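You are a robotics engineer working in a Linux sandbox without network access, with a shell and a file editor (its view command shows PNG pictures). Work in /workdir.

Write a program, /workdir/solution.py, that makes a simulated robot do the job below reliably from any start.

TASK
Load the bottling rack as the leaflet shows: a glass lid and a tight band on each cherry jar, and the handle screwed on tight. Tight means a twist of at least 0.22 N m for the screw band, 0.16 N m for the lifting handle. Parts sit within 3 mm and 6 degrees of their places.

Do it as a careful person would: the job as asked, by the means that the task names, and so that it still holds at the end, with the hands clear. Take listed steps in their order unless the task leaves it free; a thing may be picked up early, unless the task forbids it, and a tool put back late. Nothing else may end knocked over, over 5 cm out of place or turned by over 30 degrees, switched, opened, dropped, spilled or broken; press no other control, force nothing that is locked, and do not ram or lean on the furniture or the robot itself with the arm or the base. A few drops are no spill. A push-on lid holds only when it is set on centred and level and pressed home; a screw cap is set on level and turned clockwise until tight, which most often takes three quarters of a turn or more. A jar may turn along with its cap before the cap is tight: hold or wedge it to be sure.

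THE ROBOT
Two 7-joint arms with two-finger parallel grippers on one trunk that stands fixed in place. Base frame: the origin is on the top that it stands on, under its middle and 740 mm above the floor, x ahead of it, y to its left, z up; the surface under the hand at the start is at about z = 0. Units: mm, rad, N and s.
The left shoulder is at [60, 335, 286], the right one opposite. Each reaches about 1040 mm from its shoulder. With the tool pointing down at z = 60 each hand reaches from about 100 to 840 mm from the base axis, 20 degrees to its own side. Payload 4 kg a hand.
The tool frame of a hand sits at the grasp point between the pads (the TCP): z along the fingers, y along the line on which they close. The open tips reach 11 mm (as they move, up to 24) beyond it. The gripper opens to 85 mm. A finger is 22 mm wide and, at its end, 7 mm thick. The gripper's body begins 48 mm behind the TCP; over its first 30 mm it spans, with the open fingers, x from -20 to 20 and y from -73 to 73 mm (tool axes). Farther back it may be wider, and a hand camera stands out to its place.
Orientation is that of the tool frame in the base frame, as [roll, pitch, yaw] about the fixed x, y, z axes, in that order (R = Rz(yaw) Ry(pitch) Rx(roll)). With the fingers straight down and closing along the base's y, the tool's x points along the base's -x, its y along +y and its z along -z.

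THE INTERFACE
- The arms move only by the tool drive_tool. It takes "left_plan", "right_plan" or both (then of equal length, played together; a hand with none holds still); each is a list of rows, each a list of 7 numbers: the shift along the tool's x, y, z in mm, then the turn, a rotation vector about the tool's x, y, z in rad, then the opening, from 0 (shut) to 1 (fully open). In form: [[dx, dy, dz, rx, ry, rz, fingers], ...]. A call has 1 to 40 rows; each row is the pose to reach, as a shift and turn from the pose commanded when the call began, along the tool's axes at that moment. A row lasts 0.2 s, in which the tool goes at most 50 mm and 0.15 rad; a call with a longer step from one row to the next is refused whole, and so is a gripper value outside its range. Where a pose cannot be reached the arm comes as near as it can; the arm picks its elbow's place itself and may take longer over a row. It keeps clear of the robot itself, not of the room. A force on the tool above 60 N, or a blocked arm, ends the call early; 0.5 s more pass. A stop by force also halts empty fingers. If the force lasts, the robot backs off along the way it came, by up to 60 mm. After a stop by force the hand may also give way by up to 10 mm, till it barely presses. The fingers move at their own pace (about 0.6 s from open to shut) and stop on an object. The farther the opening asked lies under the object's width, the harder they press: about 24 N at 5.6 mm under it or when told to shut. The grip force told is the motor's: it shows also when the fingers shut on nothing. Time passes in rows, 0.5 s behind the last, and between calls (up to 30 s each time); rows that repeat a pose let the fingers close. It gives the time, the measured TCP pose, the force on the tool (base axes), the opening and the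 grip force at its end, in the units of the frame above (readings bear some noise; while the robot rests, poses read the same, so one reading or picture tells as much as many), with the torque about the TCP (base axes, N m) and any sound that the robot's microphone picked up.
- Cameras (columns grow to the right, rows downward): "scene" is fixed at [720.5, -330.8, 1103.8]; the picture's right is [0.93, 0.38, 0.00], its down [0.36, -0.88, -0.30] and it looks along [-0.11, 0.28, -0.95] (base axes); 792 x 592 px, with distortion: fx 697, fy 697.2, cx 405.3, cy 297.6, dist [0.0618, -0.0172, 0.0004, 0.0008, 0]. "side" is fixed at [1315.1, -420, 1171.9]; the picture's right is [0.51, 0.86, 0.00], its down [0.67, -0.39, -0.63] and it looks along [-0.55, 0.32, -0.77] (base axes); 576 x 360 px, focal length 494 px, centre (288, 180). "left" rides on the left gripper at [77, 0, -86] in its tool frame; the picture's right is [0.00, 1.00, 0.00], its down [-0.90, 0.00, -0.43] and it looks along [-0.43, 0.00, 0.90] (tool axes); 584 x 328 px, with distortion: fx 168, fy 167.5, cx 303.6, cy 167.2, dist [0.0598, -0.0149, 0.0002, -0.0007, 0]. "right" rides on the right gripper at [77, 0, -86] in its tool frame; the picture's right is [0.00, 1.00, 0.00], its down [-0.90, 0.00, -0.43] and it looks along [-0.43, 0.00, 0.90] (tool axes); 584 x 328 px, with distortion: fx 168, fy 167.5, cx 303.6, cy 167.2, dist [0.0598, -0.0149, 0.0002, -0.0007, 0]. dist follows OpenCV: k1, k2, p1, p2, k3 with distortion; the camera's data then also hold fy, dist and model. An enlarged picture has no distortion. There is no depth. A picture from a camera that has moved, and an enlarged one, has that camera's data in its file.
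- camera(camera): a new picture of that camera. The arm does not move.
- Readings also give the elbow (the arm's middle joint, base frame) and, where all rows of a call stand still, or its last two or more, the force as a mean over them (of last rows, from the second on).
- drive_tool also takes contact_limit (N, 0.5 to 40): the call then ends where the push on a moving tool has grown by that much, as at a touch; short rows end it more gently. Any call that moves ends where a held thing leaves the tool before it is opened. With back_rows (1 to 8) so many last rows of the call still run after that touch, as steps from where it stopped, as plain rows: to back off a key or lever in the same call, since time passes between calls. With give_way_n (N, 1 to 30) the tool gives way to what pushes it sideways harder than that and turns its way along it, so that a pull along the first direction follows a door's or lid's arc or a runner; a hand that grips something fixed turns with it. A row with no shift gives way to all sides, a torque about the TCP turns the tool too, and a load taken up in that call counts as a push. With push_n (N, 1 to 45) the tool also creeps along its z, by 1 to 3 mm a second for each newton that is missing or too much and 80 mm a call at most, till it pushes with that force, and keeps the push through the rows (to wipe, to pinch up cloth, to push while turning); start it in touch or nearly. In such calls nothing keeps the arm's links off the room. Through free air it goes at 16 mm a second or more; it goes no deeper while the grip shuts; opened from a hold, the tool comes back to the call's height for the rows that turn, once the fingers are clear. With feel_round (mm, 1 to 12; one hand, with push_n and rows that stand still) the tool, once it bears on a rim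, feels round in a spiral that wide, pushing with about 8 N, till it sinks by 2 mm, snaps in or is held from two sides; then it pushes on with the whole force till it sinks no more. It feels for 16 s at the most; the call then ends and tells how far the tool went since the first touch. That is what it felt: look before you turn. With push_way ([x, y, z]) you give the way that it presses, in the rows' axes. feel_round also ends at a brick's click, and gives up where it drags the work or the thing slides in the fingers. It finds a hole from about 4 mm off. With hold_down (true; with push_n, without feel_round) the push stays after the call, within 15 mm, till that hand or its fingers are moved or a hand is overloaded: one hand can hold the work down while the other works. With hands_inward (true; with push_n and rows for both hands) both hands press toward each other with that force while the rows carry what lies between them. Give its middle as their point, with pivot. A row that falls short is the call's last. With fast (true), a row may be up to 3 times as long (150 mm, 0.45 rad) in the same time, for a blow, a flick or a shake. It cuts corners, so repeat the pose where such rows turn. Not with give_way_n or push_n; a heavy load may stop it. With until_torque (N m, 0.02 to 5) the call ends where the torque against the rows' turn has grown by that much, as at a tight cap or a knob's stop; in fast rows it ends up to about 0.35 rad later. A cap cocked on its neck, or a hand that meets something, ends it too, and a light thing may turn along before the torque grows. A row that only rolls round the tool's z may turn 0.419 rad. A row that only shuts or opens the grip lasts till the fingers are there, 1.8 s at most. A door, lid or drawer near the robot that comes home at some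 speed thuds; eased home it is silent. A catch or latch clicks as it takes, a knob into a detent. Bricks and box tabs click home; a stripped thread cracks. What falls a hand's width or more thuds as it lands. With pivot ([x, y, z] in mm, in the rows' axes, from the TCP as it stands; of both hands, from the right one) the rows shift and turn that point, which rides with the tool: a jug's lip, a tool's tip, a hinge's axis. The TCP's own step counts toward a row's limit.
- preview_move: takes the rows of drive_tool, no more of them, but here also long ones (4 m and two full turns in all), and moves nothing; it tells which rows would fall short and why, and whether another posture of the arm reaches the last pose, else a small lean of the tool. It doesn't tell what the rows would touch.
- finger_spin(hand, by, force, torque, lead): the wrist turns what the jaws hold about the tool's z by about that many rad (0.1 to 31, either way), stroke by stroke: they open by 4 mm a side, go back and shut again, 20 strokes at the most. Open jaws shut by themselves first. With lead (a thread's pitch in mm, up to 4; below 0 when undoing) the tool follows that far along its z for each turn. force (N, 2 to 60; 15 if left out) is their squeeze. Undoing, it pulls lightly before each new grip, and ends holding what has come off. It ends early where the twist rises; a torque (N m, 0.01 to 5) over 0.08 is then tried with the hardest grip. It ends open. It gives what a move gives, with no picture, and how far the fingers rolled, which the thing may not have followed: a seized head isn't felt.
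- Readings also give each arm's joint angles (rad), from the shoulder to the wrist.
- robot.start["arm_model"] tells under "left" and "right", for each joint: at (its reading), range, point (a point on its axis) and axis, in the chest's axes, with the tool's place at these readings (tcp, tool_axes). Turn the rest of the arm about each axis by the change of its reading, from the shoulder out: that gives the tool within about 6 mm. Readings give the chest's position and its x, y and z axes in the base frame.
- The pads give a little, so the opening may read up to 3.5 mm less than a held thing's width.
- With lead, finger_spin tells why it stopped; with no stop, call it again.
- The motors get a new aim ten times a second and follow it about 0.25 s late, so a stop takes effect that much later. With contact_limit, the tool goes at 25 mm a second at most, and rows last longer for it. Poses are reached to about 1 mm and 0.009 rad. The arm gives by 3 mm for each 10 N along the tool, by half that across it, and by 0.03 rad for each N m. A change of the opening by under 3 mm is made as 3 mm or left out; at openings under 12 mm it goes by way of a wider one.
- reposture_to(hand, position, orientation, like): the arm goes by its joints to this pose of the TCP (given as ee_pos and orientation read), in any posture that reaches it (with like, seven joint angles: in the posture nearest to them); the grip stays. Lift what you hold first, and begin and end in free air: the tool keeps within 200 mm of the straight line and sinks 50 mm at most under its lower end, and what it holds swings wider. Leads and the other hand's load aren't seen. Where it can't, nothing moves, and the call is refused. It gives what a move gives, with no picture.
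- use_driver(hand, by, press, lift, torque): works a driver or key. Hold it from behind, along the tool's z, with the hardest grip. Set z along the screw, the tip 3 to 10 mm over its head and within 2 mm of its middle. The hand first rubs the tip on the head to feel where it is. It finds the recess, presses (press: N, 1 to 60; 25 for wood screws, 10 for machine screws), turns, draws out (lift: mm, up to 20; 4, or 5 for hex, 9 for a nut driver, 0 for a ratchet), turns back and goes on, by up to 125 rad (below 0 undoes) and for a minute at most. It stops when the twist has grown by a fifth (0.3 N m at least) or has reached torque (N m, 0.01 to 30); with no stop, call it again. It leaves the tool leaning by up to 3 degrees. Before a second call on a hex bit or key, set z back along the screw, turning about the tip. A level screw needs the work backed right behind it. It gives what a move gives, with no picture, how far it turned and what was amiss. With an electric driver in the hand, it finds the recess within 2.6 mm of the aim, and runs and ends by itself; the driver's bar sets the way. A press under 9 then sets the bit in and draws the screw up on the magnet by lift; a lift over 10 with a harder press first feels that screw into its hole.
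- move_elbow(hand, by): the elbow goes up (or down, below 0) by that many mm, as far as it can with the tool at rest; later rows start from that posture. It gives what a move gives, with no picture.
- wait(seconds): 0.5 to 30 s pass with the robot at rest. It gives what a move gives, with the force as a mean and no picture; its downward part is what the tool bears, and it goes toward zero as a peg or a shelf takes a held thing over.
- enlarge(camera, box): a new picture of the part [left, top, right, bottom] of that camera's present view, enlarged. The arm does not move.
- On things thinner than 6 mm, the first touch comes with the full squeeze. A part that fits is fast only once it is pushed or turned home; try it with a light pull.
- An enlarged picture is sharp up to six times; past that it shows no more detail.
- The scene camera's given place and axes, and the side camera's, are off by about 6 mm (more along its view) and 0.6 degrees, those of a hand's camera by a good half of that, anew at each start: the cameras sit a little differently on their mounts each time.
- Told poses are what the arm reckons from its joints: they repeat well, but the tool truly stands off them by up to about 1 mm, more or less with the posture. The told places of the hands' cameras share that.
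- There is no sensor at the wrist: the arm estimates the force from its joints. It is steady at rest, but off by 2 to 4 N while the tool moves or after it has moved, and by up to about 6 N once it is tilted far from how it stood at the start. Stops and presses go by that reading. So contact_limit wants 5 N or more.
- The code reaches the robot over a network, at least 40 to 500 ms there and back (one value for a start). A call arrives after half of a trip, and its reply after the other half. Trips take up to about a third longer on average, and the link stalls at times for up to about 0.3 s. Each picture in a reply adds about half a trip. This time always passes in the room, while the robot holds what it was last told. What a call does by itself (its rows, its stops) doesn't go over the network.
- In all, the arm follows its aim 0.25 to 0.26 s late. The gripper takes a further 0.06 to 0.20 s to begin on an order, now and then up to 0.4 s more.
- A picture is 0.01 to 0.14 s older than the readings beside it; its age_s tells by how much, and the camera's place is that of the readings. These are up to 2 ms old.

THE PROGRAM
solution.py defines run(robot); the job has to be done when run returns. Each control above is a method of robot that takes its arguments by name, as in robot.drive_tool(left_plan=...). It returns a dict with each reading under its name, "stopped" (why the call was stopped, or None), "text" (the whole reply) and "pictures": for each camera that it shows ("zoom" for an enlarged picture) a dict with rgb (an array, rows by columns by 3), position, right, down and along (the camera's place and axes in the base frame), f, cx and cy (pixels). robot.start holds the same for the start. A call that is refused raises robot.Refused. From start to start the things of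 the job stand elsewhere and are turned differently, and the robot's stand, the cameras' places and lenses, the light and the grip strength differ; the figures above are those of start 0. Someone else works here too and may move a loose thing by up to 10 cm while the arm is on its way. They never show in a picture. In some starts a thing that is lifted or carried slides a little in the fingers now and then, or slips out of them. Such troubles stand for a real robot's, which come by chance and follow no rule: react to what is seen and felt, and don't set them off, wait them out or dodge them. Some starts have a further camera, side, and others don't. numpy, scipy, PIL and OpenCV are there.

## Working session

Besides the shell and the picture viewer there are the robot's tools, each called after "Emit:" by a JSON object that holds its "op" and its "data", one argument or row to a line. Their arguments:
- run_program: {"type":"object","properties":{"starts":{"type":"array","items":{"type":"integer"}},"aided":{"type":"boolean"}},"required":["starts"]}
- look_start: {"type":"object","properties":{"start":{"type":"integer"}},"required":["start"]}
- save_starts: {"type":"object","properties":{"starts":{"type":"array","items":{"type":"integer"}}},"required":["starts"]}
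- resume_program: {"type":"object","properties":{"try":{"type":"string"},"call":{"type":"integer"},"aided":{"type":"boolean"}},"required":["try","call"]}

Start 0 reads:
t: 0.0
left_ee_pos: [438.3, 140.7, 312.2]
left_orientation: [-3.142, 0.002, 3.141]
left_wrist_force: [0.0, 0.0, 0.0]
left_ft_torque: [0.0, 0.0, 0.0]
left_grip_width: 85.1
left_gripper_force: 0.1
left_joint angles: [-0.061, 0.37, -0.754, 1.492, 0.255, 1.379, 2.435]
left_elbow: [206.9, 345.9, 680.2]
right_ee_pos: [481.3, -252.5, 285.9]
right_orientation: [-3.142, 0.002, 3.142]
right_wrist_force: [0.0, 0.0, 0.0]
right_ft_torque: [0.0, 0.0, 0.0]
right_grip_width: 85.1
right_gripper_force: 0.0
right_joint angles: [-0.553, 0.576, -1.215, 1.532, 0.545, 1.412, 2.447]
right_elbow: [246.0, -455.9, 641.9]
chest position: [0.2, 0.0, 285.7]
chest axes: [[1.0, 0.0004, 0.0], [-0.0004, 1.0, 0.0], [0.0, 0.0, 1.0]]
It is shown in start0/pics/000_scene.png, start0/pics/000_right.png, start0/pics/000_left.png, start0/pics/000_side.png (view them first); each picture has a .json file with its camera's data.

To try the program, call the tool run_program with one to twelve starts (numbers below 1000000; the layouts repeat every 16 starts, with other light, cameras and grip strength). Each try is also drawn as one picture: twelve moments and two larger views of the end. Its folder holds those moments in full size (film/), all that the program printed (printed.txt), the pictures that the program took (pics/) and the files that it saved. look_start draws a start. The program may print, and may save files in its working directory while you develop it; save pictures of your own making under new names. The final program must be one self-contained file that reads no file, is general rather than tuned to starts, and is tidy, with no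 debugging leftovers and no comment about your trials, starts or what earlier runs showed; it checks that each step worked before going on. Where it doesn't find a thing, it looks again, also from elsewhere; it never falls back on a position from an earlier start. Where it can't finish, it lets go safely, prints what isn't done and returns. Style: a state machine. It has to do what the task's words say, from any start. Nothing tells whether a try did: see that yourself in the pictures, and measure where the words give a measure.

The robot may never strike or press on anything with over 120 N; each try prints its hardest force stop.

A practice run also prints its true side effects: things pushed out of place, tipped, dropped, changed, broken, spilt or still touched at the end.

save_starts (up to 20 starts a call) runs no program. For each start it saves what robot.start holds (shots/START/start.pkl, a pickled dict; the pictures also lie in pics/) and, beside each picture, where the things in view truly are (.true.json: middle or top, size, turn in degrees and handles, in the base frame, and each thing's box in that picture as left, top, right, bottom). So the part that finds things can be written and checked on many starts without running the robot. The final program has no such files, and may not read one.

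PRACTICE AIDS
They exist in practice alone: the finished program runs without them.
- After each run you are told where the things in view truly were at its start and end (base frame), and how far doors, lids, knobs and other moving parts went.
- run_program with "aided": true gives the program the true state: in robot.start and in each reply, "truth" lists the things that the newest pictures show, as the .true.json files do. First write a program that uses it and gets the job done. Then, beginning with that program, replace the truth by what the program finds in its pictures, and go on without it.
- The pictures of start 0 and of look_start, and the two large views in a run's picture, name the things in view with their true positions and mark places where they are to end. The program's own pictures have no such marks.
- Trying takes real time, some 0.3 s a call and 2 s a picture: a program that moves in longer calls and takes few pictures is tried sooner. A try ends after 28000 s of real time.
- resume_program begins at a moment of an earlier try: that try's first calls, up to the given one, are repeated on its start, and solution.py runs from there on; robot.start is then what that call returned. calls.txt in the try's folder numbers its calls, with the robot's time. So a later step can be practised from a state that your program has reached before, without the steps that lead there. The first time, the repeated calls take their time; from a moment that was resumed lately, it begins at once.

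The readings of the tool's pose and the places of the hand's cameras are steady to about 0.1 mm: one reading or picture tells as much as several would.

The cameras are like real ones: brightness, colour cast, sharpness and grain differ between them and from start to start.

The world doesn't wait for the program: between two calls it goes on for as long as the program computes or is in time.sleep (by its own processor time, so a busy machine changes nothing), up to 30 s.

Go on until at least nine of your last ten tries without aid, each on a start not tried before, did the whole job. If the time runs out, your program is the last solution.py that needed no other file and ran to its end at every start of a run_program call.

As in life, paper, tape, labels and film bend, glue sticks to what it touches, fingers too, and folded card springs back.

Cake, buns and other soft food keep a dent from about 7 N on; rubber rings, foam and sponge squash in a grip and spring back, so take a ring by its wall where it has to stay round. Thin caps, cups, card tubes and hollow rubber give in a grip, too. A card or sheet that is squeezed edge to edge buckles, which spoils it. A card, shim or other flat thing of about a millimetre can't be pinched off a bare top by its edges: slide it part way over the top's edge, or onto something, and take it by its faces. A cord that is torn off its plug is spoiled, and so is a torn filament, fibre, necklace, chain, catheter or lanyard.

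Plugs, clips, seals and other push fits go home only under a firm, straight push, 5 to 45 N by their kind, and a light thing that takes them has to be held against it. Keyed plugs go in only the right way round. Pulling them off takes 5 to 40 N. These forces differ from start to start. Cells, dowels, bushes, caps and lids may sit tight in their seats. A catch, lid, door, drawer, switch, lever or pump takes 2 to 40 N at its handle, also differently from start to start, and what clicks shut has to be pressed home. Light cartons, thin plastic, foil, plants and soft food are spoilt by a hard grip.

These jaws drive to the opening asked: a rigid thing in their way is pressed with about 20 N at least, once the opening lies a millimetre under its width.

```bash
cd /workdir; ls -laR . | head -50; cat start0/pics/*.json | head -150; nproc; python3 -c "import cv2,scipy,numpy,sys;print(cv2.__version__,scipy.__version__,numpy.__version__,sys.version)"
```

```text
.:
total 16
drwxr-xr-x  4 agent agent 4096 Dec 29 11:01 .
drwxr-xr-x 22 root  root  4096 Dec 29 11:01 ..
drwxr-xr-x  2 agent agent 4096 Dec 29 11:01 pics
drwxr-xr-x  3 agent agent 4096 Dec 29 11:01 start0

./pics:
total 8
drwxr-xr-x 2 agent agent 4096 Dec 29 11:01 .
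drwxr-xr-x 4 agent agent 4096 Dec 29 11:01 ..

./start0:
total 12
drwxr-xr-x 3 agent agent 4096 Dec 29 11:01 .
drwxr-xr-x 4 agent agent 4096 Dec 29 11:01 ..
drwxr-xr-x 2 agent agent 4096 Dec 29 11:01 pics

./start0/pics:
total 1728
drwxr-xr-x 2 agent agent   4096 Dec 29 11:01 .
drwxr-xr-x 3 agent agent   4096 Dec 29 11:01 ..
-rw-r--r-- 1 agent agent    268 Jan  1  1970 000_left.json
-rw-r--r-- 1 agent agent 322841 Jan  1  1970 000_left.png
-rw-r--r-- 1 agent agent    272 Jan  1  1970 000_right.json
-rw-r--r-- 1 agent agent 271830 Jan  1  1970 000_right.png
-rw-r--r-- 1 agent agent    274 Jan  1  1970 000_scene.json
-rw-r--r-- 1 agent agent 768648 Jan  1  1970 000_scene.png
-rw-r--r-- 1 agent agent    197 Jan  1  1970 000_side.json
-rw-r--r-- 1 agent agent 375360 Jan  1  1970 000_side.png
{"position": [362.1, 139.6, 397.6], "right": [-0.001, 1.0, 0.0003], "down": [0.9024, 0.0008, 0.431], "along": [0.431, 0.0008, -0.9024], "f": 168.0, "cx": 303.6, "cy": 167.2, "fy": 167.5, "dist": [0.0598, -0.0149, 0.0002, -0.0007, 0], "model": "radial", "age_s": 0.043}{"position": [403.8, -252.7, 372.8], "right": [-0.0004, 1.0, 0.0006], "down": [0.9025, 0.0001, 0.4309], "along": [0.4309, 0.0007, -0.9025], "f": 168.0, "cx": 303.6, "cy": 167.2, "fy": 167.5, "dist": [0.0598, -0.0149, 0.0002, -0.0007, 0], "model": "radial", "age_s": 0.028}{"position": [720.5, -330.8, 1103.8], "right": [0.9267, 0.3758, 0.0], "down": [0.3589, -0.8849, -0.2968], "along": [-0.1115, 0.2751, -0.9549], "f": 697.0, "cx": 405.3, "cy": 297.6, "fy": 697.2, "dist": [0.0618, -0.0172, 0.0004, 0.0008, 0], "model": "radial", "age_s": 0.029}{"position": [1315.1, -420.0, 1171.9], "right": [0.5077, 0.8615, 0.0], "down": [0.6666, -0.3928, -0.6336], "along": [-0.5458, 0.3216, -0.7737], "f": 494.5, "cx": 288.0, "cy": 180.0, "age_s":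 0.044}2
4.12.0 1.16.1 2.3.5 3.13.15 (main, Aug  5 2026, 12:25:43) [GCC 15.3.0]
```

View /workdir/start0/pics/000_scene.png

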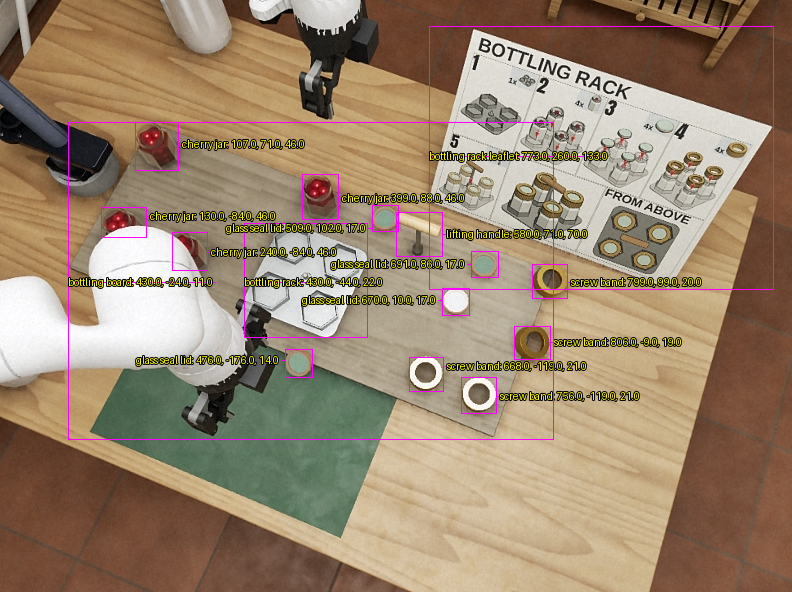

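View /workdir/start0/pics/000_right.png

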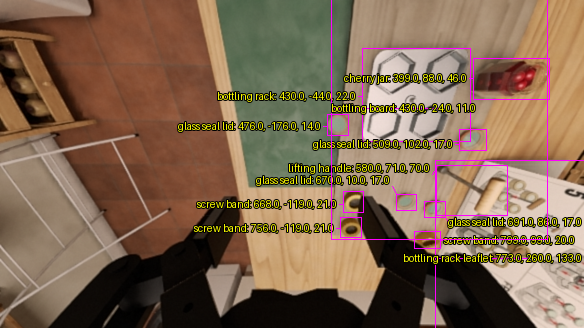

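View /workdir/start0/pics/000_left.png

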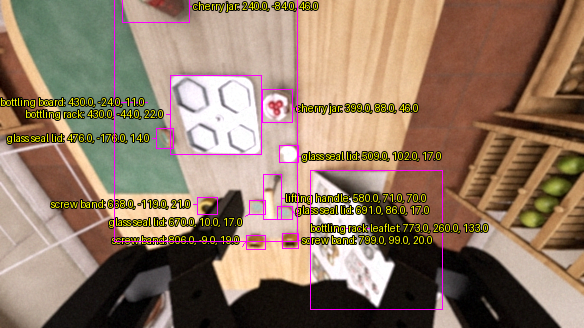

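View /workdir/start0/pics/000_side.png

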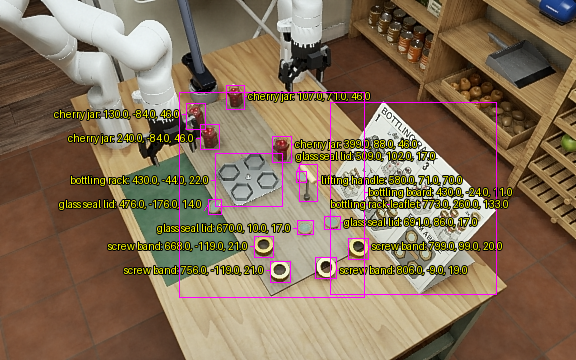

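Emit:
{"op": "save_starts", "data": {
  "starts": [0,1,2,3,4,5,6,7,8,9,10,11,12,13,14,15]
}}

```text
shots/0: start.pkl, pics/000_scene.true.json, pics/000_right.true.json, pics/000_left.true.json, pics/000_side.true.json
shots/1: start.pkl, pics/000_scene.true.json, pics/000_right.true.json, pics/000_left.true.json, pics/000_side.true.json
shots/2: start.pkl, pics/000_scene.true.json, pics/000_right.true.json, pics/000_left.true.json, pics/000_side.true.json
shots/3: start.pkl, pics/000_scene.true.json, pics/000_right.true.json, pics/000_left.true.json, pics/000_side.true.json
shots/4: start.pkl, pics/000_scene.true.json, pics/000_right.true.json, pics/000_left.true.json, pics/000_side.true.json
shots/5: start.pkl, pics/000_scene.true.json, pics/000_right.true.json, pics/000_left.true.json, pics/000_side.true.json
shots/6: start.pkl, pics/000_scene.true.json, pics/000_right.true.json, pics/000_left.true.json, pics/000_side.true.json
shots/7: start.pkl, pics/000_scene.true.json, pics/000_right.true.json, pics/000_left.true.json, pics/000_side.true.json
shots/8: start.pkl, pics/000_scene.true.json, pics/000_right.true.json, pics/000_left.true.json, pics/000_side.true.json
shots/9: start.pkl, pics/000_scene.true.json, pics/000_right.true.json, pics/000_left.true.json, pics/000_side.true.json
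shots/10: start.pkl, pics/000_scene.true.json, pics/000_right.true.json, pics/000_left.true.json, pics/000_side.true.json
shots/11: start.pkl, pics/000_scene.true.json, pics/000_right.true.json, pics/000_left.true.json, pics/000_side.true.json
shots/12: start.pkl, pics/000_scene.true.json, pics/000_right.true.json, pics/000_left.true.json, pics/000_side.true.json
shots/13: start.pkl, pics/000_scene.true.json, pics/000_right.true.json, pics/000_left.true.json, pics/000_side.true.json
shots/14: start.pkl, pics/000_scene.true.json, pics/000_right.true.json, pics/000_left.true.json, pics/000_side.true.json
shots/15: start.pkl, pics/000_scene.true.json, pics/000_right.true.json, pics/000_left.true.json, pics/000_side.true.json
```

```bash
cd /workdir; ls shots/0 shots/0/pics; cat shots/0/pics/000_scene.true.json; python3 -c "
import pickle
s=pickle.load(open('shots/0/start.pkl','rb'))
for k,v in s.items():
    if k=='pictures':
        for c,p in v.items(): print(c,{a:(b.shape if a=='rgb' else b) for a,b in p.items()})
    else: print(k,repr(v))
"
```

```text
shots/0:
pics
start.pkl

shots/0/pics:
000_left.json
000_left.png
000_left.true.json
000_right.json
000_right.png
000_right.true.json
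000_scene.json
000_scene.png
000_scene.true.json
000_side.json
000_side.png
000_side.true.json
{"time_s": 0.0, "things": [{"name": "bottling rack", "centre": [430.0, -44.0, 22.0], "size": [160.0, 160.0, 24.0], "yaw": 0.0, "tilt": 0, "foot_top_z": [10.0, 34.0], "box": [244, 223, 367, 337]}, {"name": "cherry jar", "centre": [107.0, 71.0, 46.0], "size": [58.0, 50.0, 72.0], "yaw": 56.0, "tilt": 0, "foot_top_z": [10.0, 82.0], "box": [135, 122, 178, 170]}, {"name": "glass seal lid", "centre": [509.0, 102.0, 17.0], "size": [43.0, 43.0, 14.0], "yaw": 84.0, "tilt": 0, "foot_top_z": [10.0, 24.0], "box": [372, 205, 398, 231]}, {"name": "cherry jar", "centre": [399.0, 88.0, 46.0], "size": [58.0, 50.0, 72.0], "yaw": 8.0, "tilt": 0, "foot_top_z": [10.0, 82.0], "box": [302, 174, 338, 219]}, {"name": "glass seal lid", "centre": [476.0, -176.0, 14.0], "size": [43.0, 43.0, 14.0], "yaw": 173.0, "tilt": 31, "foot_top_z": [-5.0, 32.0], "box": [285, 349, 312, 377]}, {"name": "cherry jar", "centre": [130.0, -84.0, 46.0], "size": [58.0, 50.0, 72.0], "yaw": 0.0, "tilt": 0, "foot_top_z": [10.0, 82.0], "box": [101, 207, 146, 237]}, {"name": "glass seal lid", "centre": [691.0, 86.0, 17.0], "size": [43.0, 43.0, 14.0], "yaw": 85.0, "tilt": 0, "foot_top_z": [10.0, 24.0], "box": [471, 251, 498, 277]}, {"name": "cherry jar", "centre": [240.0, -84.0, 46.0], "size": [58.0, 50.0, 72.0], "yaw": 0.0, "tilt": 0, "foot_top_z": [10.0, 82.0], "box": [172, 232, 207, 270]}, {"name": "glass seal lid", "centre": [670.0, 10.0, 17.0], "size": [43.0, 43.0, 14.0], "yaw": 4.0, "tilt": 0, "foot_top_z": [10.0, 24.0], "box": [442, 288, 469, 315]}, {"name": "screw band", "centre": [668.0, -119.0, 21.0], "size": [52.0, 52.0, 21.0], "yaw": 0.0, "tilt": 0, "foot_top_z": [10.0, 31.0], "box": [409, 357, 443, 391]}, {"name": "screw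 band", "centre": [799.0, 99.0, 20.0], "size": [52.0, 52.0, 21.0], "yaw": 155.0, "tilt": 12, "foot_top_z": [3.0, 38.0], "box": [532, 264, 567, 298]}, {"name": "screw band", "centre": [806.0, -9.0, 19.0], "size": [52.0, 52.0, 21.0], "yaw": 99.0, "tilt": 21, "foot_top_z": [-1.0, 40.0], "box": [514, 326, 550, 359]}, {"name": "screw band", "centre": [756.0, -119.0, 21.0], "size": [52.0, 52.0, 21.0], "yaw": 0.0, "tilt": 0, "foot_top_z": [10.0, 31.0], "box": [461, 377, 496, 413]}, {"name": "lifting handle", "centre": [580.0, 71.0, 70.0], "size": [68.0, 18.0, 120.0], "yaw": 0.0, "tilt": 0, "foot_top_z": [10.0, 130.0], "box": [396, 212, 442, 256]}, {"name": "bottling board", "centre": [430.0, -24.0, 11.0], "size": [740.0, 290.0, 22.0], "yaw": 0.0, "tilt": 0, "foot_top_z": [0.0, 22.0], "box": [68, 122, 553, 439]}, {"name": "bottling rack leaflet", "centre": [773.0, 260.0, 133.0], "size": [420.0, 193.0, 265.0], "yaw": 0.0, "tilt": 0, "foot_top_z": [0.0, 265.0], "box": [429, 26, 773, 289]}]}stopped None
text 't: 0.0\nleft_ee_pos: [438.3, 140.7, 312.2]\nleft_orientation: [-3.142, 0.002, 3.141]\nleft_wrist_force: [0.0, 0.0, 0.0]\nleft_ft_torque: [0.0, 0.0, 0.0]\nleft_grip_width: 85.1\nleft_gripper_force: 0.1\nleft_joint angles: [-0.061, 0.37, -0.754, 1.492, 0.255, 1.379, 2.435]\nleft_elbow: [206.9, 345.9, 680.2]\nright_ee_pos: [481.3, -252.5, 285.9]\nright_orientation: [-3.142, 0.002, 3.142]\nright_wrist_force: [0.0, 0.0, 0.0]\nright_ft_torque: [0.0, 0.0, 0.0]\nright_grip_width: 85.1\nright_gripper_force: 0.0\nright_joint angles: [-0.553, 0.576, -1.215, 1.532, 0.545, 1.412, 2.447]\nright_elbow: [246.0, -455.9, 641.9]\nchest position: [0.2, 0.0, 285.7]\nchest axes: [[1.0, 0.0004, 0.0], [-0.0004, 1.0, 0.0], [0.0, 0.0, 1.0]]'
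t 0.0
left_ee_pos [438.3, 140.7, 312.2]
left_orientation [-3.142, 0.002, 3.141]
left_wrist_force [0.0, 0.0, 0.0]
left_ft_torque [0.0, 0.0, 0.0]
left_grip_width 85.1
left_gripper_force 0.1
left_joint angles [-0.061, 0.37, -0.754, 1.492, 0.255, 1.379, 2.435]
left_elbow [206.9, 345.9, 680.2]
right_ee_pos [481.3, -252.5, 285.9]
right_orientation [-3.142, 0.002, 3.142]
right_wrist_force [0.0, 0.0, 0.0]
right_ft_torque [0.0, 0.0, 0.0]
right_grip_width 85.1
right_gripper_force 0.0
right_joint angles [-0.553, 0.576, -1.215, 1.532, 0.545, 1.412, 2.447]
right_elbow [246.0, -455.9, 641.9]
chest position [0.2, 0.0, 285.7]
chest axes [[1.0, 0.0004, 0.0], [-0.0004, 1.0, 0.0], [0.0, 0.0, 1.0]]
scene {'position': array([ 720.5, -330.8, 1103.8]), 'right': array([0.9267, 0.3758, 0.    ]), 'down': array([ 0.3589, -0.8849, -0.2968]), 'along': array([-0.1115,  0.2751, -0.9549]), 'f': 697.0, 'cx': 405.3, 'cy': 297.6, 'fy': 697.2, 'dist': array([ 0.0618, -0.0172,  0.0004,  0.0008,  0.    ]), 'model': 'radial', 'age_s': 0.029, 'rgb': (592, 792, 3)}
right {'position': array([ 403.8, -252.7,  372.8]), 'right': array([-4.e-04,  1.e+00,  6.e-04]), 'down': array([9.025e-01, 1.000e-04, 4.309e-01]), 'along': array([ 4.309e-01,  7.000e-04, -9.025e-01]), 'f': 168.0, 'cx': 303.6, 'cy': 167.2, 'fy': 167.5, 'dist': array([ 0.0598, -0.0149,  0.0002, -0.0007,  0.    ]), 'model': 'radial', 'age_s': 0.028, 'rgb': (328, 584, 3)}
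left {'position': array([362.1, 139.6, 397.6]), 'right': array([-1.e-03,  1.e+00,  3.e-04]), 'down': array([9.024e-01, 8.000e-04, 4.310e-01]), 'along': array([ 4.310e-01,  8.000e-04, -9.024e-01]), 'f': 168.0, 'cx': 303.6, 'cy': 167.2, 'fy': 167.5, 'dist': array([ 0.0598, -0.0149,  0.0002, -0.0007,  0.    ]), 'model': 'radial', 'age_s': 0.043, 'rgb': (328, 584, 3)}
side {'position': array([1315.1, -420. , 1171.9]), 'right': array([0.5077, 0.8615, 0.    ]), 'down': array([ 0.6666, -0.3928, -0.6336]), 'along': array([-0.5458,  0.3216, -0.7737]), 'f': 494.5, 'cx': 288.0, 'cy': 180.0, 'age_s': 0.044, 'rgb': (360, 576, 3)}
arm_model {'left': {'at': [-0.06161, 0.36949, -0.75381, 1.49243, 0.25534, 1.37933, 2.43439], 'range': [[-3.05433, 3.05433], [-2.19911, 2.19911], [-3.05433, 3.05433], [0.03491, 2.53073], [-3.05433, 3.05433], [-2.04204, 2.04204], [-3.05433, 3.05433]], 'point': [[60.0, 330.0, -128.3], [59.7, 335.4, 0.0], [135.1, 346.4, 196.2], [207.2, 346.2, 394.0], [359.0, 208.4, 356.1], [438.0, 140.7, 336.0], [438.1, 140.6, 168.6]], 'axis': [[0.0, 0.0, -1.0], [-0.0615, 0.9981, 0.0], [0.3604, 0.0222, 0.9325], [0.5922, 0.7669, -0.2472], [0.7467, -0.6376, -0.1894], [0.6495, 0.7604, 0.0008], [0.0012, 0.0, -1.0]], 'slides': [False, False, False, False, False, False, False], 'tcp': [438.3, 140.6, 26.5], 'tool_axes': [[-1.0, -0.0002, -0.0012], [-0.0002, 1.0, 0.0], [0.0012, 0.0, -1.0]]}, 'right': {'at': [-0.55397, 0.57631, -1.21475, 1.53257, 0.54437, 1.41127, 2.44643], 'range': [[-3.05433, 3.05433], [-2.19911, 2.19911], [-3.05433, 3.05433], [0.03491, 2.53073], [-3.05433, 3.05433], [-2.04204, 2.04204], [-3.05433, 3.05433]], 'point': [[60.0, -330.0, -128.3], [57.2, -334.6, 0.0], [151.3, -400.3, 176.4], [245.7, -456.1, 356.1], [400.8, -319.8, 326.5], [481.0, -252.8, 309.7], [481.1, -252.6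, 142.3]], 'axis': [[0.0, 0.0, 1.0], [0.526, 0.8505, 0.0], [-0.4634, 0.2866, -0.8385], [-0.485, 0.7099, 0.5107], [-0.7588, -0.6319, 0.1578], [-0.64, 0.7683, -0.0007], [-0.0012, -0.0001, 1.0]], 'slides': [False, False, False, False, False, False, False], 'tcp': [481.3, -252.6, 0.2], 'tool_axes': [[-1.0, 0.0006, -0.0012], [0.0006, 1.0, 0.0001], [0.0012, 0.0001, -1.0]]}}
```

```bash
cd /workdir; cat > summ.py <<'E'
import json,sys,pickle
for s in sys.argv[1:]:
    th={}
    for c in ['scene','side','left','right']:
        try: d=json.load(open(f'shots/{s}/pics/000_{c}.true.json'))
        except: continue
        for t in d['things']: th[(t['name'],tuple(t['centre']))]=t
    st=pickle.load(open(f'shots/{s}/start.pkl','rb'))
    print('==',s,list(st['pictures']),st['left_ee_pos'],st['right_ee_pos'],st['chest position'],st['pictures']['scene']['position'],st['pictures']['scene']['rgb'].shape,st['pictures']['scene']['f'],st['pictures']['left']['rgb'].shape,st['pictures']['left']['f'])
    for k in sorted(th):
        t=th[k]; print('  ',t['name'],t['centre'],t['size'],t['yaw'],t['tilt'],t['foot_top_z'],{a:b for a,b in t.items() if a not in('name','centre','size','yaw','tilt','foot_top_z','box')} or '')
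E
python3 summ.py 0 1 2 3 4 5 6 7
```

```text
== 0 ['scene', 'right', 'left', 'side'] [438.3, 140.7, 312.2] [481.3, -252.5, 285.9] [0.2, 0.0, 285.7] [ 720.5 -330.8 1103.8] (592, 792, 3) 697.0 (328, 584, 3) 168.0
   bottling board [430.0, -24.0, 11.0] [740.0, 290.0, 22.0] 0.0 0 [0.0, 22.0] 
   bottling rack [430.0, -44.0, 22.0] [160.0, 160.0, 24.0] 0.0 0 [10.0, 34.0] 
   bottling rack leaflet [773.0, 260.0, 133.0] [420.0, 193.0, 265.0] 0.0 0 [0.0, 265.0] 
   cherry jar [107.0, 71.0, 46.0] [58.0, 50.0, 72.0] 56.0 0 [10.0, 82.0] 
   cherry jar [130.0, -84.0, 46.0] [58.0, 50.0, 72.0] 0.0 0 [10.0, 82.0] 
   cherry jar [240.0, -84.0, 46.0] [58.0, 50.0, 72.0] 0.0 0 [10.0, 82.0] 
   cherry jar [399.0, 88.0, 46.0] [58.0, 50.0, 72.0] 8.0 0 [10.0, 82.0] 
   glass seal lid [476.0, -176.0, 14.0] [43.0, 43.0, 14.0] 173.0 31 [-5.0, 32.0] 
   glass seal lid [509.0, 102.0, 17.0] [43.0, 43.0, 14.0] 84.0 0 [10.0, 24.0] 
   glass seal lid [670.0, 10.0, 17.0] [43.0, 43.0, 14.0] 4.0 0 [10.0, 24.0] 
   glass seal lid [691.0, 86.0, 17.0] [43.0, 43.0, 14.0] 85.0 0 [10.0, 24.0] 
   lifting handle [580.0, 71.0, 70.0] [68.0, 18.0, 120.0] 0.0 0 [10.0, 130.0] 
   screw band [668.0, -119.0, 21.0] [52.0, 52.0, 21.0] 0.0 0 [10.0, 31.0] 
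   screw band [756.0, -119.0, 21.0] [52.0, 52.0, 21.0] 0.0 0 [10.0, 31.0] 
   screw band [799.0, 99.0, 20.0] [52.0, 52.0, 21.0] 155.0 12 [3.0, 38.0] 
   screw band [806.0, -9.0, 19.0] [52.0, 52.0, 21.0] 99.0 21 [-1.0, 40.0] 
== 1 ['scene', 'right', 'left', 'side'] [429.4, 164.5, 309.4] [490.7, -234.7, 282.3] [0.0, 0.0, 285.8] [ 561.2 -326.4 1128.4] (592, 792, 3) 711.2 (328, 584, 3) 168.0
   bottling board [430.0, -24.0, 11.0] [740.0, 290.0, 22.0] 0.0 0 [0.0, 22.0] 
   bottling rack [430.0, -44.0, 22.0] [160.0, 160.0, 24.0] 0.0 0 [10.0, 34.0] 
   cherry jar [130.0, -84.0, 46.0] [58.0, 50.0, 72.0] 0.0 0 [10.0, 82.0] 
   cherry jar [147.0, 97.0, 46.0] [58.0, 50.0, 72.0] -3.0 0 [10.0, 82.0] 
   cherry jar [240.0, -84.0, 46.0] [58.0, 50.0, 72.0] 0.0 0 [10.0, 82.0] 
   cherry jar [296.0, 97.0, 46.0] [58.0, 50.0, 72.0] -167.0 0 [10.0, 82.0] 
   glass seal lid [486.0, 144.0, 7.0] [43.0, 43.0, 14.0] 38.0 0 [0.0, 14.0] 
   glass seal lid [580.0, -119.0, 17.0] [43.0, 43.0, 14.0] 0.0 0 [10.0, 24.0] 
   glass seal lid [681.0, -13.0, 17.0] [43.0, 43.0, 14.0] -145.0 0 [10.0, 24.0] 
   glass seal lid [686.0, 65.0, 17.0] [43.0, 43.0, 14.0] 45.0 0 [10.0, 24.0] 
   lifting handle [580.0, 71.0, 70.0] [68.0, 18.0, 120.0] 0.0 0 [10.0, 130.0] 
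   screw band [668.0, -119.0, 21.0] [52.0, 52.0, 21.0] 0.0 0 [10.0, 31.0] 
   screw band [796.0, 49.0, 21.0] [52.0, 52.0, 21.0] -167.0 0 [10.0, 31.0] 
   screw band [820.0, -44.0, 16.0] [52.0, 52.0, 21.0] 27.0 13 [-2.0, 34.0] 
   screw band [824.0, -172.0, 15.0] [52.0, 52.0, 21.0] 44.0 12 [-2.0, 33.0] 
== 2 ['scene', 'right', 'left', 'side'] [441.2, 129.4, 330.3] [503.9, -202.7, 282.2] [0.1, 0.0, 285.8] [ 616.5 -199.6 1160.1] (592, 792, 3) 572.0 (328, 584, 3) 168.0
   bottling board [430.0, -24.0, 11.0] [740.0, 290.0, 22.0] 0.0 0 [0.0, 22.0] 
   bottling rack [430.0, -44.0, 22.0] [160.0, 160.0, 24.0] 0.0 0 [10.0, 34.0] 
   cherry jar [130.0, -84.0, 46.0] [58.0, 50.0, 72.0] 0.0 0 [10.0, 82.0] 
   cherry jar [143.0, 140.0, 42.0] [58.0, 50.0, 72.0] 129.0 17 [-4.0, 87.0] 
   cherry jar [240.0, -84.0, 46.0] [58.0, 50.0, 72.0] 0.0 0 [10.0, 82.0] 
   cherry jar [283.0, 36.0, 46.0] [58.0, 50.0, 72.0] -120.0 0 [10.0, 82.0] 
   glass seal lid [465.0, 87.0, 17.0] [43.0, 43.0, 14.0] -68.0 0 [10.0, 24.0] 
   glass seal lid [587.0, -58.0, 17.0] [43.0, 43.0, 14.0] 20.0 0 [10.0, 24.0] 
   glass seal lid [673.0, 8.0, 17.0] [43.0, 43.0, 14.0] 173.0 0 [10.0, 24.0] 
   glass seal lid [678.0, 104.0, 17.0] [43.0, 43.0, 14.0] -44.0 0 [10.0, 24.0] 
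   lifting handle [580.0, 71.0, 70.0] [68.0, 18.0, 120.0] 0.0 0 [10.0, 130.0] 
   screw band [668.0, -119.0, 21.0] [52.0, 52.0, 21.0] 0.0 0 [10.0, 31.0] 
   screw band [756.0, 71.0, 21.0] [52.0, 52.0, 21.0] 0.0 0 [10.0, 31.0] 
   screw band [786.0, -39.0, 21.0] [52.0, 52.0, 21.0] 60.0 0 [10.0, 31.0] 
   screw band [819.0, -164.0, 16.0] [52.0, 52.0, 21.0] 173.0 12 [-1.0, 32.0] 
== 3 ['scene', 'right', 'left', 'side'] [443.1, 121.0, 333.8] [424.3, -176.7, 313.8] [0.1, 0.0, 285.8] [ 842.6 -122.7 1122.9] (592, 792, 3) 608.8 (328, 584, 3) 168.0
   bottling board [430.0, -24.0, 11.0] [740.0, 290.0, 22.0] 0.0 0 [0.0, 22.0] 
   bottling rack [401.0, -10.0, 22.0] [160.0, 160.0, 24.0] -123.0 0 [10.0, 34.0] 
   cherry jar [130.0, -84.0, 46.0] [58.0, 50.0, 72.0] 0.0 0 [10.0, 82.0] 
   cherry jar [189.0, 118.0, 46.0] [58.0, 50.0, 72.0] 70.0 0 [10.0, 82.0] 
   cherry jar [240.0, -84.0, 46.0] [58.0, 50.0, 72.0] 0.0 0 [10.0, 82.0] 
   cherry jar [240.0, 36.0, 46.0] [58.0, 50.0, 72.0] 0.0 0 [10.0, 82.0] 
   glass seal lid [563.0, 127.0, 15.0] [43.0, 43.0, 14.0] -173.0 37 [-5.0, 35.0] 
   glass seal lid [571.0, -68.0, 17.0] [43.0, 43.0, 14.0] 171.0 0 [10.0, 24.0] 
   glass seal lid [668.0, -24.0, 17.0] [43.0, 43.0, 14.0] 0.0 0 [10.0, 24.0] 
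   glass seal lid [668.0, 71.0, 17.0] [43.0, 43.0, 14.0] 0.0 0 [10.0, 24.0] 
   lifting handle [580.0, 71.0, 70.0] [68.0, 18.0, 120.0] 0.0 0 [10.0, 130.0] 
   screw band [668.0, -119.0, 21.0] [52.0, 52.0, 21.0] 0.0 0 [10.0, 31.0] 
   screw band [737.0, 94.0, 21.0] [52.0, 52.0, 21.0] 155.0 0 [10.0, 31.0] 
   screw band [777.0, -1.0, 21.0] [52.0, 52.0, 21.0] 71.0 0 [10.0, 31.0] 
   screw band [826.0, -148.0, 15.0] [52.0, 52.0, 21.0] 119.0 12 [-2.0, 33.0] 
== 4 ['scene', 'right', 'left', 'side'] [494.7, 226.4, 302.0] [421.8, -183.2, 358.9] [0.2, 0.1, 285.9] [ 501.4   26.8 1124.2] (592, 792, 3) 468.2 (328, 584, 3) 168.0
   bottling board [430.0, -24.0, 11.0] [740.0, 290.0, 22.0] 0.0 0 [0.0, 22.0] 
   bottling rack [430.0, -44.0, 22.0] [160.0, 160.0, 24.0] 0.0 0 [10.0, 34.0] 
   bottling rack leaflet [800.0, 246.0, 133.0] [420.0, 193.0, 265.0] 1.0 0 [0.0, 265.0] 
   cherry jar [130.0, -84.0, 46.0] [58.0, 50.0, 72.0] 0.0 0 [10.0, 82.0] 
   cherry jar [197.0, 120.0, 46.0] [58.0, 50.0, 72.0] 43.0 0 [10.0, 82.0] 
   cherry jar [240.0, -84.0, 46.0] [58.0, 50.0, 72.0] 0.0 0 [10.0, 82.0] 
   cherry jar [331.0, 96.0, 46.0] [58.0, 50.0, 72.0] 147.0 0 [10.0, 82.0] 
   glass seal lid [481.0, -193.0, 7.0] [43.0, 43.0, 14.0] -46.0 0 [0.0, 14.0] 
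   glass seal lid [506.0, 136.0, 12.0] [43.0, 43.0, 14.0] 106.0 20 [-4.0, 27.0] 
   glass seal lid [668.0, -24.0, 17.0] [43.0, 43.0, 14.0] 0.0 0 [10.0, 24.0] 
   glass seal lid [684.0, 105.0, 17.0] [43.0, 43.0, 14.0] 6.0 0 [10.0, 24.0] 
   lifting handle [580.0, 71.0, 70.0] [68.0, 18.0, 120.0] 0.0 0 [10.0, 130.0] 
   screw band [747.0, 85.0, 21.0] [52.0, 52.0, 21.0] 93.0 0 [10.0, 31.0] 
   screw band [756.0, -119.0, 21.0] [52.0, 52.0, 21.0] 0.0 0 [10.0, 31.0] 
   screw band [799.0, -12.0, 21.0] [52.0, 52.0, 21.0] 150.0 0 [10.0, 31.0] 
   screw band [828.0, -102.0, 11.0] [52.0, 52.0, 21.0] -82.0 0 [0.0, 21.0] 
== 5 ['scene', 'right', 'left', 'side'] [417.1, 193.8, 355.6] [465.9, -281.3, 294.6] [-0.2, 0.0, 285.9] [ 810.3 -337.7 1098.3] (592, 792, 3) 642.1 (328, 584, 3) 168.0
   bottling board [430.0, -24.0, 11.0] [740.0, 290.0, 22.0] 0.0 0 [0.0, 22.0] 
   bottling rack [394.0, -42.0, 22.0] [160.0, 160.0, 24.0] -78.0 0 [10.0, 34.0] 
   cherry jar [130.0, -84.0, 46.0] [58.0, 50.0, 72.0] 0.0 0 [10.0, 82.0] 
   cherry jar [137.0, 104.0, 46.0] [58.0, 50.0, 72.0] 117.0 0 [10.0, 82.0] 
   cherry jar [240.0, -84.0, 46.0] [58.0, 50.0, 72.0] 0.0 0 [10.0, 82.0] 
   cherry jar [243.0, 70.0, 46.0] [58.0, 50.0, 72.0] -103.0 0 [10.0, 82.0] 
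   glass seal lid [325.0, 117.0, 17.0] [43.0, 43.0, 14.0] -32.0 0 [10.0, 24.0] 
   glass seal lid [492.0, -211.0, 7.0] [43.0, 43.0, 14.0] 93.0 0 [0.0, 14.0] 
   glass seal lid [663.0, 94.0, 17.0] [43.0, 43.0, 14.0] -136.0 0 [10.0, 24.0] 
   glass seal lid [665.0, -5.0, 17.0] [43.0, 43.0, 14.0] -51.0 0 [10.0, 24.0] 
   lifting handle [580.0, 71.0, 70.0] [68.0, 18.0, 120.0] 0.0 0 [10.0, 130.0] 
   screw band [668.0, -119.0, 21.0] [52.0, 52.0, 21.0] 0.0 0 [10.0, 31.0] 
   screw band [756.0, -24.0, 21.0] [52.0, 52.0, 21.0] 0.0 0 [10.0, 31.0] 
   screw band [789.0, 50.0, 21.0] [52.0, 52.0, 21.0] -11.0 0 [10.0, 31.0] 
   screw band [831.0, -117.0, 11.0] [52.0, 52.0, 21.0] 85.0 0 [0.0, 21.0] 
== 6 ['scene', 'right', 'left', 'side'] [435.1, 148.6, 323.3] [468.6, -274.9, 264.9] [-0.0, 0.0, 285.9] [ 514.2 -354.8 1148.3] (592, 792, 3) 757.6 (328, 584, 3) 168.0
   bottling board [430.0, -24.0, 11.0] [740.0, 290.0, 22.0] 0.0 0 [0.0, 22.0] 
   bottling rack [430.0, -44.0, 22.0] [160.0, 160.0, 24.0] 0.0 0 [10.0, 34.0] 
   cherry jar [130.0, -84.0, 46.0] [58.0, 50.0, 72.0] 0.0 0 [10.0, 82.0] 
   cherry jar [136.0, 69.0, 46.0] [58.0, 50.0, 72.0] 167.0 0 [10.0, 82.0] 
   cherry jar [240.0, -84.0, 46.0] [58.0, 50.0, 72.0] 0.0 0 [10.0, 82.0] 
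   cherry jar [331.0, 108.0, 46.0] [58.0, 50.0, 72.0] 159.0 0 [10.0, 82.0] 
   glass seal lid [580.0, -119.0, 17.0] [43.0, 43.0, 14.0] 0.0 0 [10.0, 24.0] 
   glass seal lid [601.0, -37.0, 17.0] [43.0, 43.0, 14.0] -56.0 0 [10.0, 24.0] 
   glass seal lid [668.0, -24.0, 17.0] [43.0, 43.0, 14.0] 0.0 0 [10.0, 24.0] 
   glass seal lid [668.0, 71.0, 17.0] [43.0, 43.0, 14.0] 0.0 0 [10.0, 24.0] 
   lifting handle [580.0, 71.0, 70.0] [68.0, 18.0, 120.0] 0.0 0 [10.0, 130.0] 
   screw band [668.0, -119.0, 21.0] [52.0, 52.0, 21.0] 0.0 0 [10.0, 31.0] 
   screw band [778.0, 74.0, 21.0] [52.0, 52.0, 21.0] 21.0 0 [10.0, 31.0] 
   screw band [781.0, -26.0, 21.0] [52.0, 52.0, 21.0] 168.0 0 [10.0, 31.0] 
   screw band [818.0, -148.0, 16.0] [52.0, 52.0, 21.0] 100.0 14 [-1.0, 34.0] 
== 7 ['scene', 'right', 'left', 'side'] [426.2, 173.6, 306.5] [486.6, -241.9, 273.4] [-0.1, -0.0, 285.9] [ 771.8 -301.2 1079.2] (592, 792, 3) 660.7 (328, 584, 3) 168.0
   bottling board [430.0, -24.0, 11.0] [740.0, 290.0, 22.0] 0.0 0 [0.0, 22.0] 
   bottling rack [416.0, 31.0, 22.0] [160.0, 160.0, 24.0] -87.0 0 [10.0, 34.0] 
   bottling rack leaflet [805.0, 243.0, 133.0] [420.0, 193.0, 265.0] -1.0 0 [0.0, 265.0] 
   cherry jar [130.0, -84.0, 46.0] [58.0, 50.0, 72.0] 0.0 0 [10.0, 82.0] 
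   cherry jar [177.0, 153.0, 40.0] [58.0, 50.0, 72.0] 157.0 13 [0.0, 81.0] 
   cherry jar [240.0, -84.0, 46.0] [58.0, 50.0, 72.0] 0.0 0 [10.0, 82.0] 
   cherry jar [271.0, 56.0, 46.0] [58.0, 50.0, 72.0] 68.0 0 [10.0, 82.0] 
   glass seal lid [490.0, -186.0, 9.0] [43.0, 43.0, 14.0] -141.0 7 [-2.0, 20.0] 
   glass seal lid [555.0, -45.0, 17.0] [43.0, 43.0, 14.0] 109.0 0 [10.0, 24.0] 
   glass seal lid [668.0, -24.0, 17.0] [43.0, 43.0, 14.0] 0.0 0 [10.0, 24.0] 
   glass seal lid [678.0, 32.0, 17.0] [43.0, 43.0, 14.0] -177.0 0 [10.0, 24.0] 
   lifting handle [580.0, 71.0, 70.0] [68.0, 18.0, 120.0] 0.0 0 [10.0, 130.0] 
   screw band [668.0, -119.0, 21.0] [52.0, 52.0, 21.0] 0.0 0 [10.0, 31.0] 
   screw band [755.0, -44.0, 21.0] [52.0, 52.0, 21.0] -176.0 0 [10.0, 31.0] 
   screw band [782.0, 76.0, 21.0] [52.0, 52.0, 21.0] 155.0 0 [10.0, 31.0] 
   screw band [855.0, -129.0, 11.0] [52.0, 52.0, 21.0] 113.0 0 [0.0, 21.0] 
```

```bash
cd /workdir; python3 -c "
import pickle,cv2,numpy as np
for g in range(4):
    ims=[]
    for s in range(g*4,g*4+4):
        st=pickle.load(open(f'shots/{s}/start.pkl','rb'))
        im=st['pictures']['scene']['rgb'][:,:,::-1]
        ims.append(cv2.resize(im,(792,592)))
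    cv2.imwrite(f'/tmp/m{g}.png',np.vstack([np.hstack(ims[:2]),np.hstack(ims[2:])]))
"
```

```text
(no output)
```

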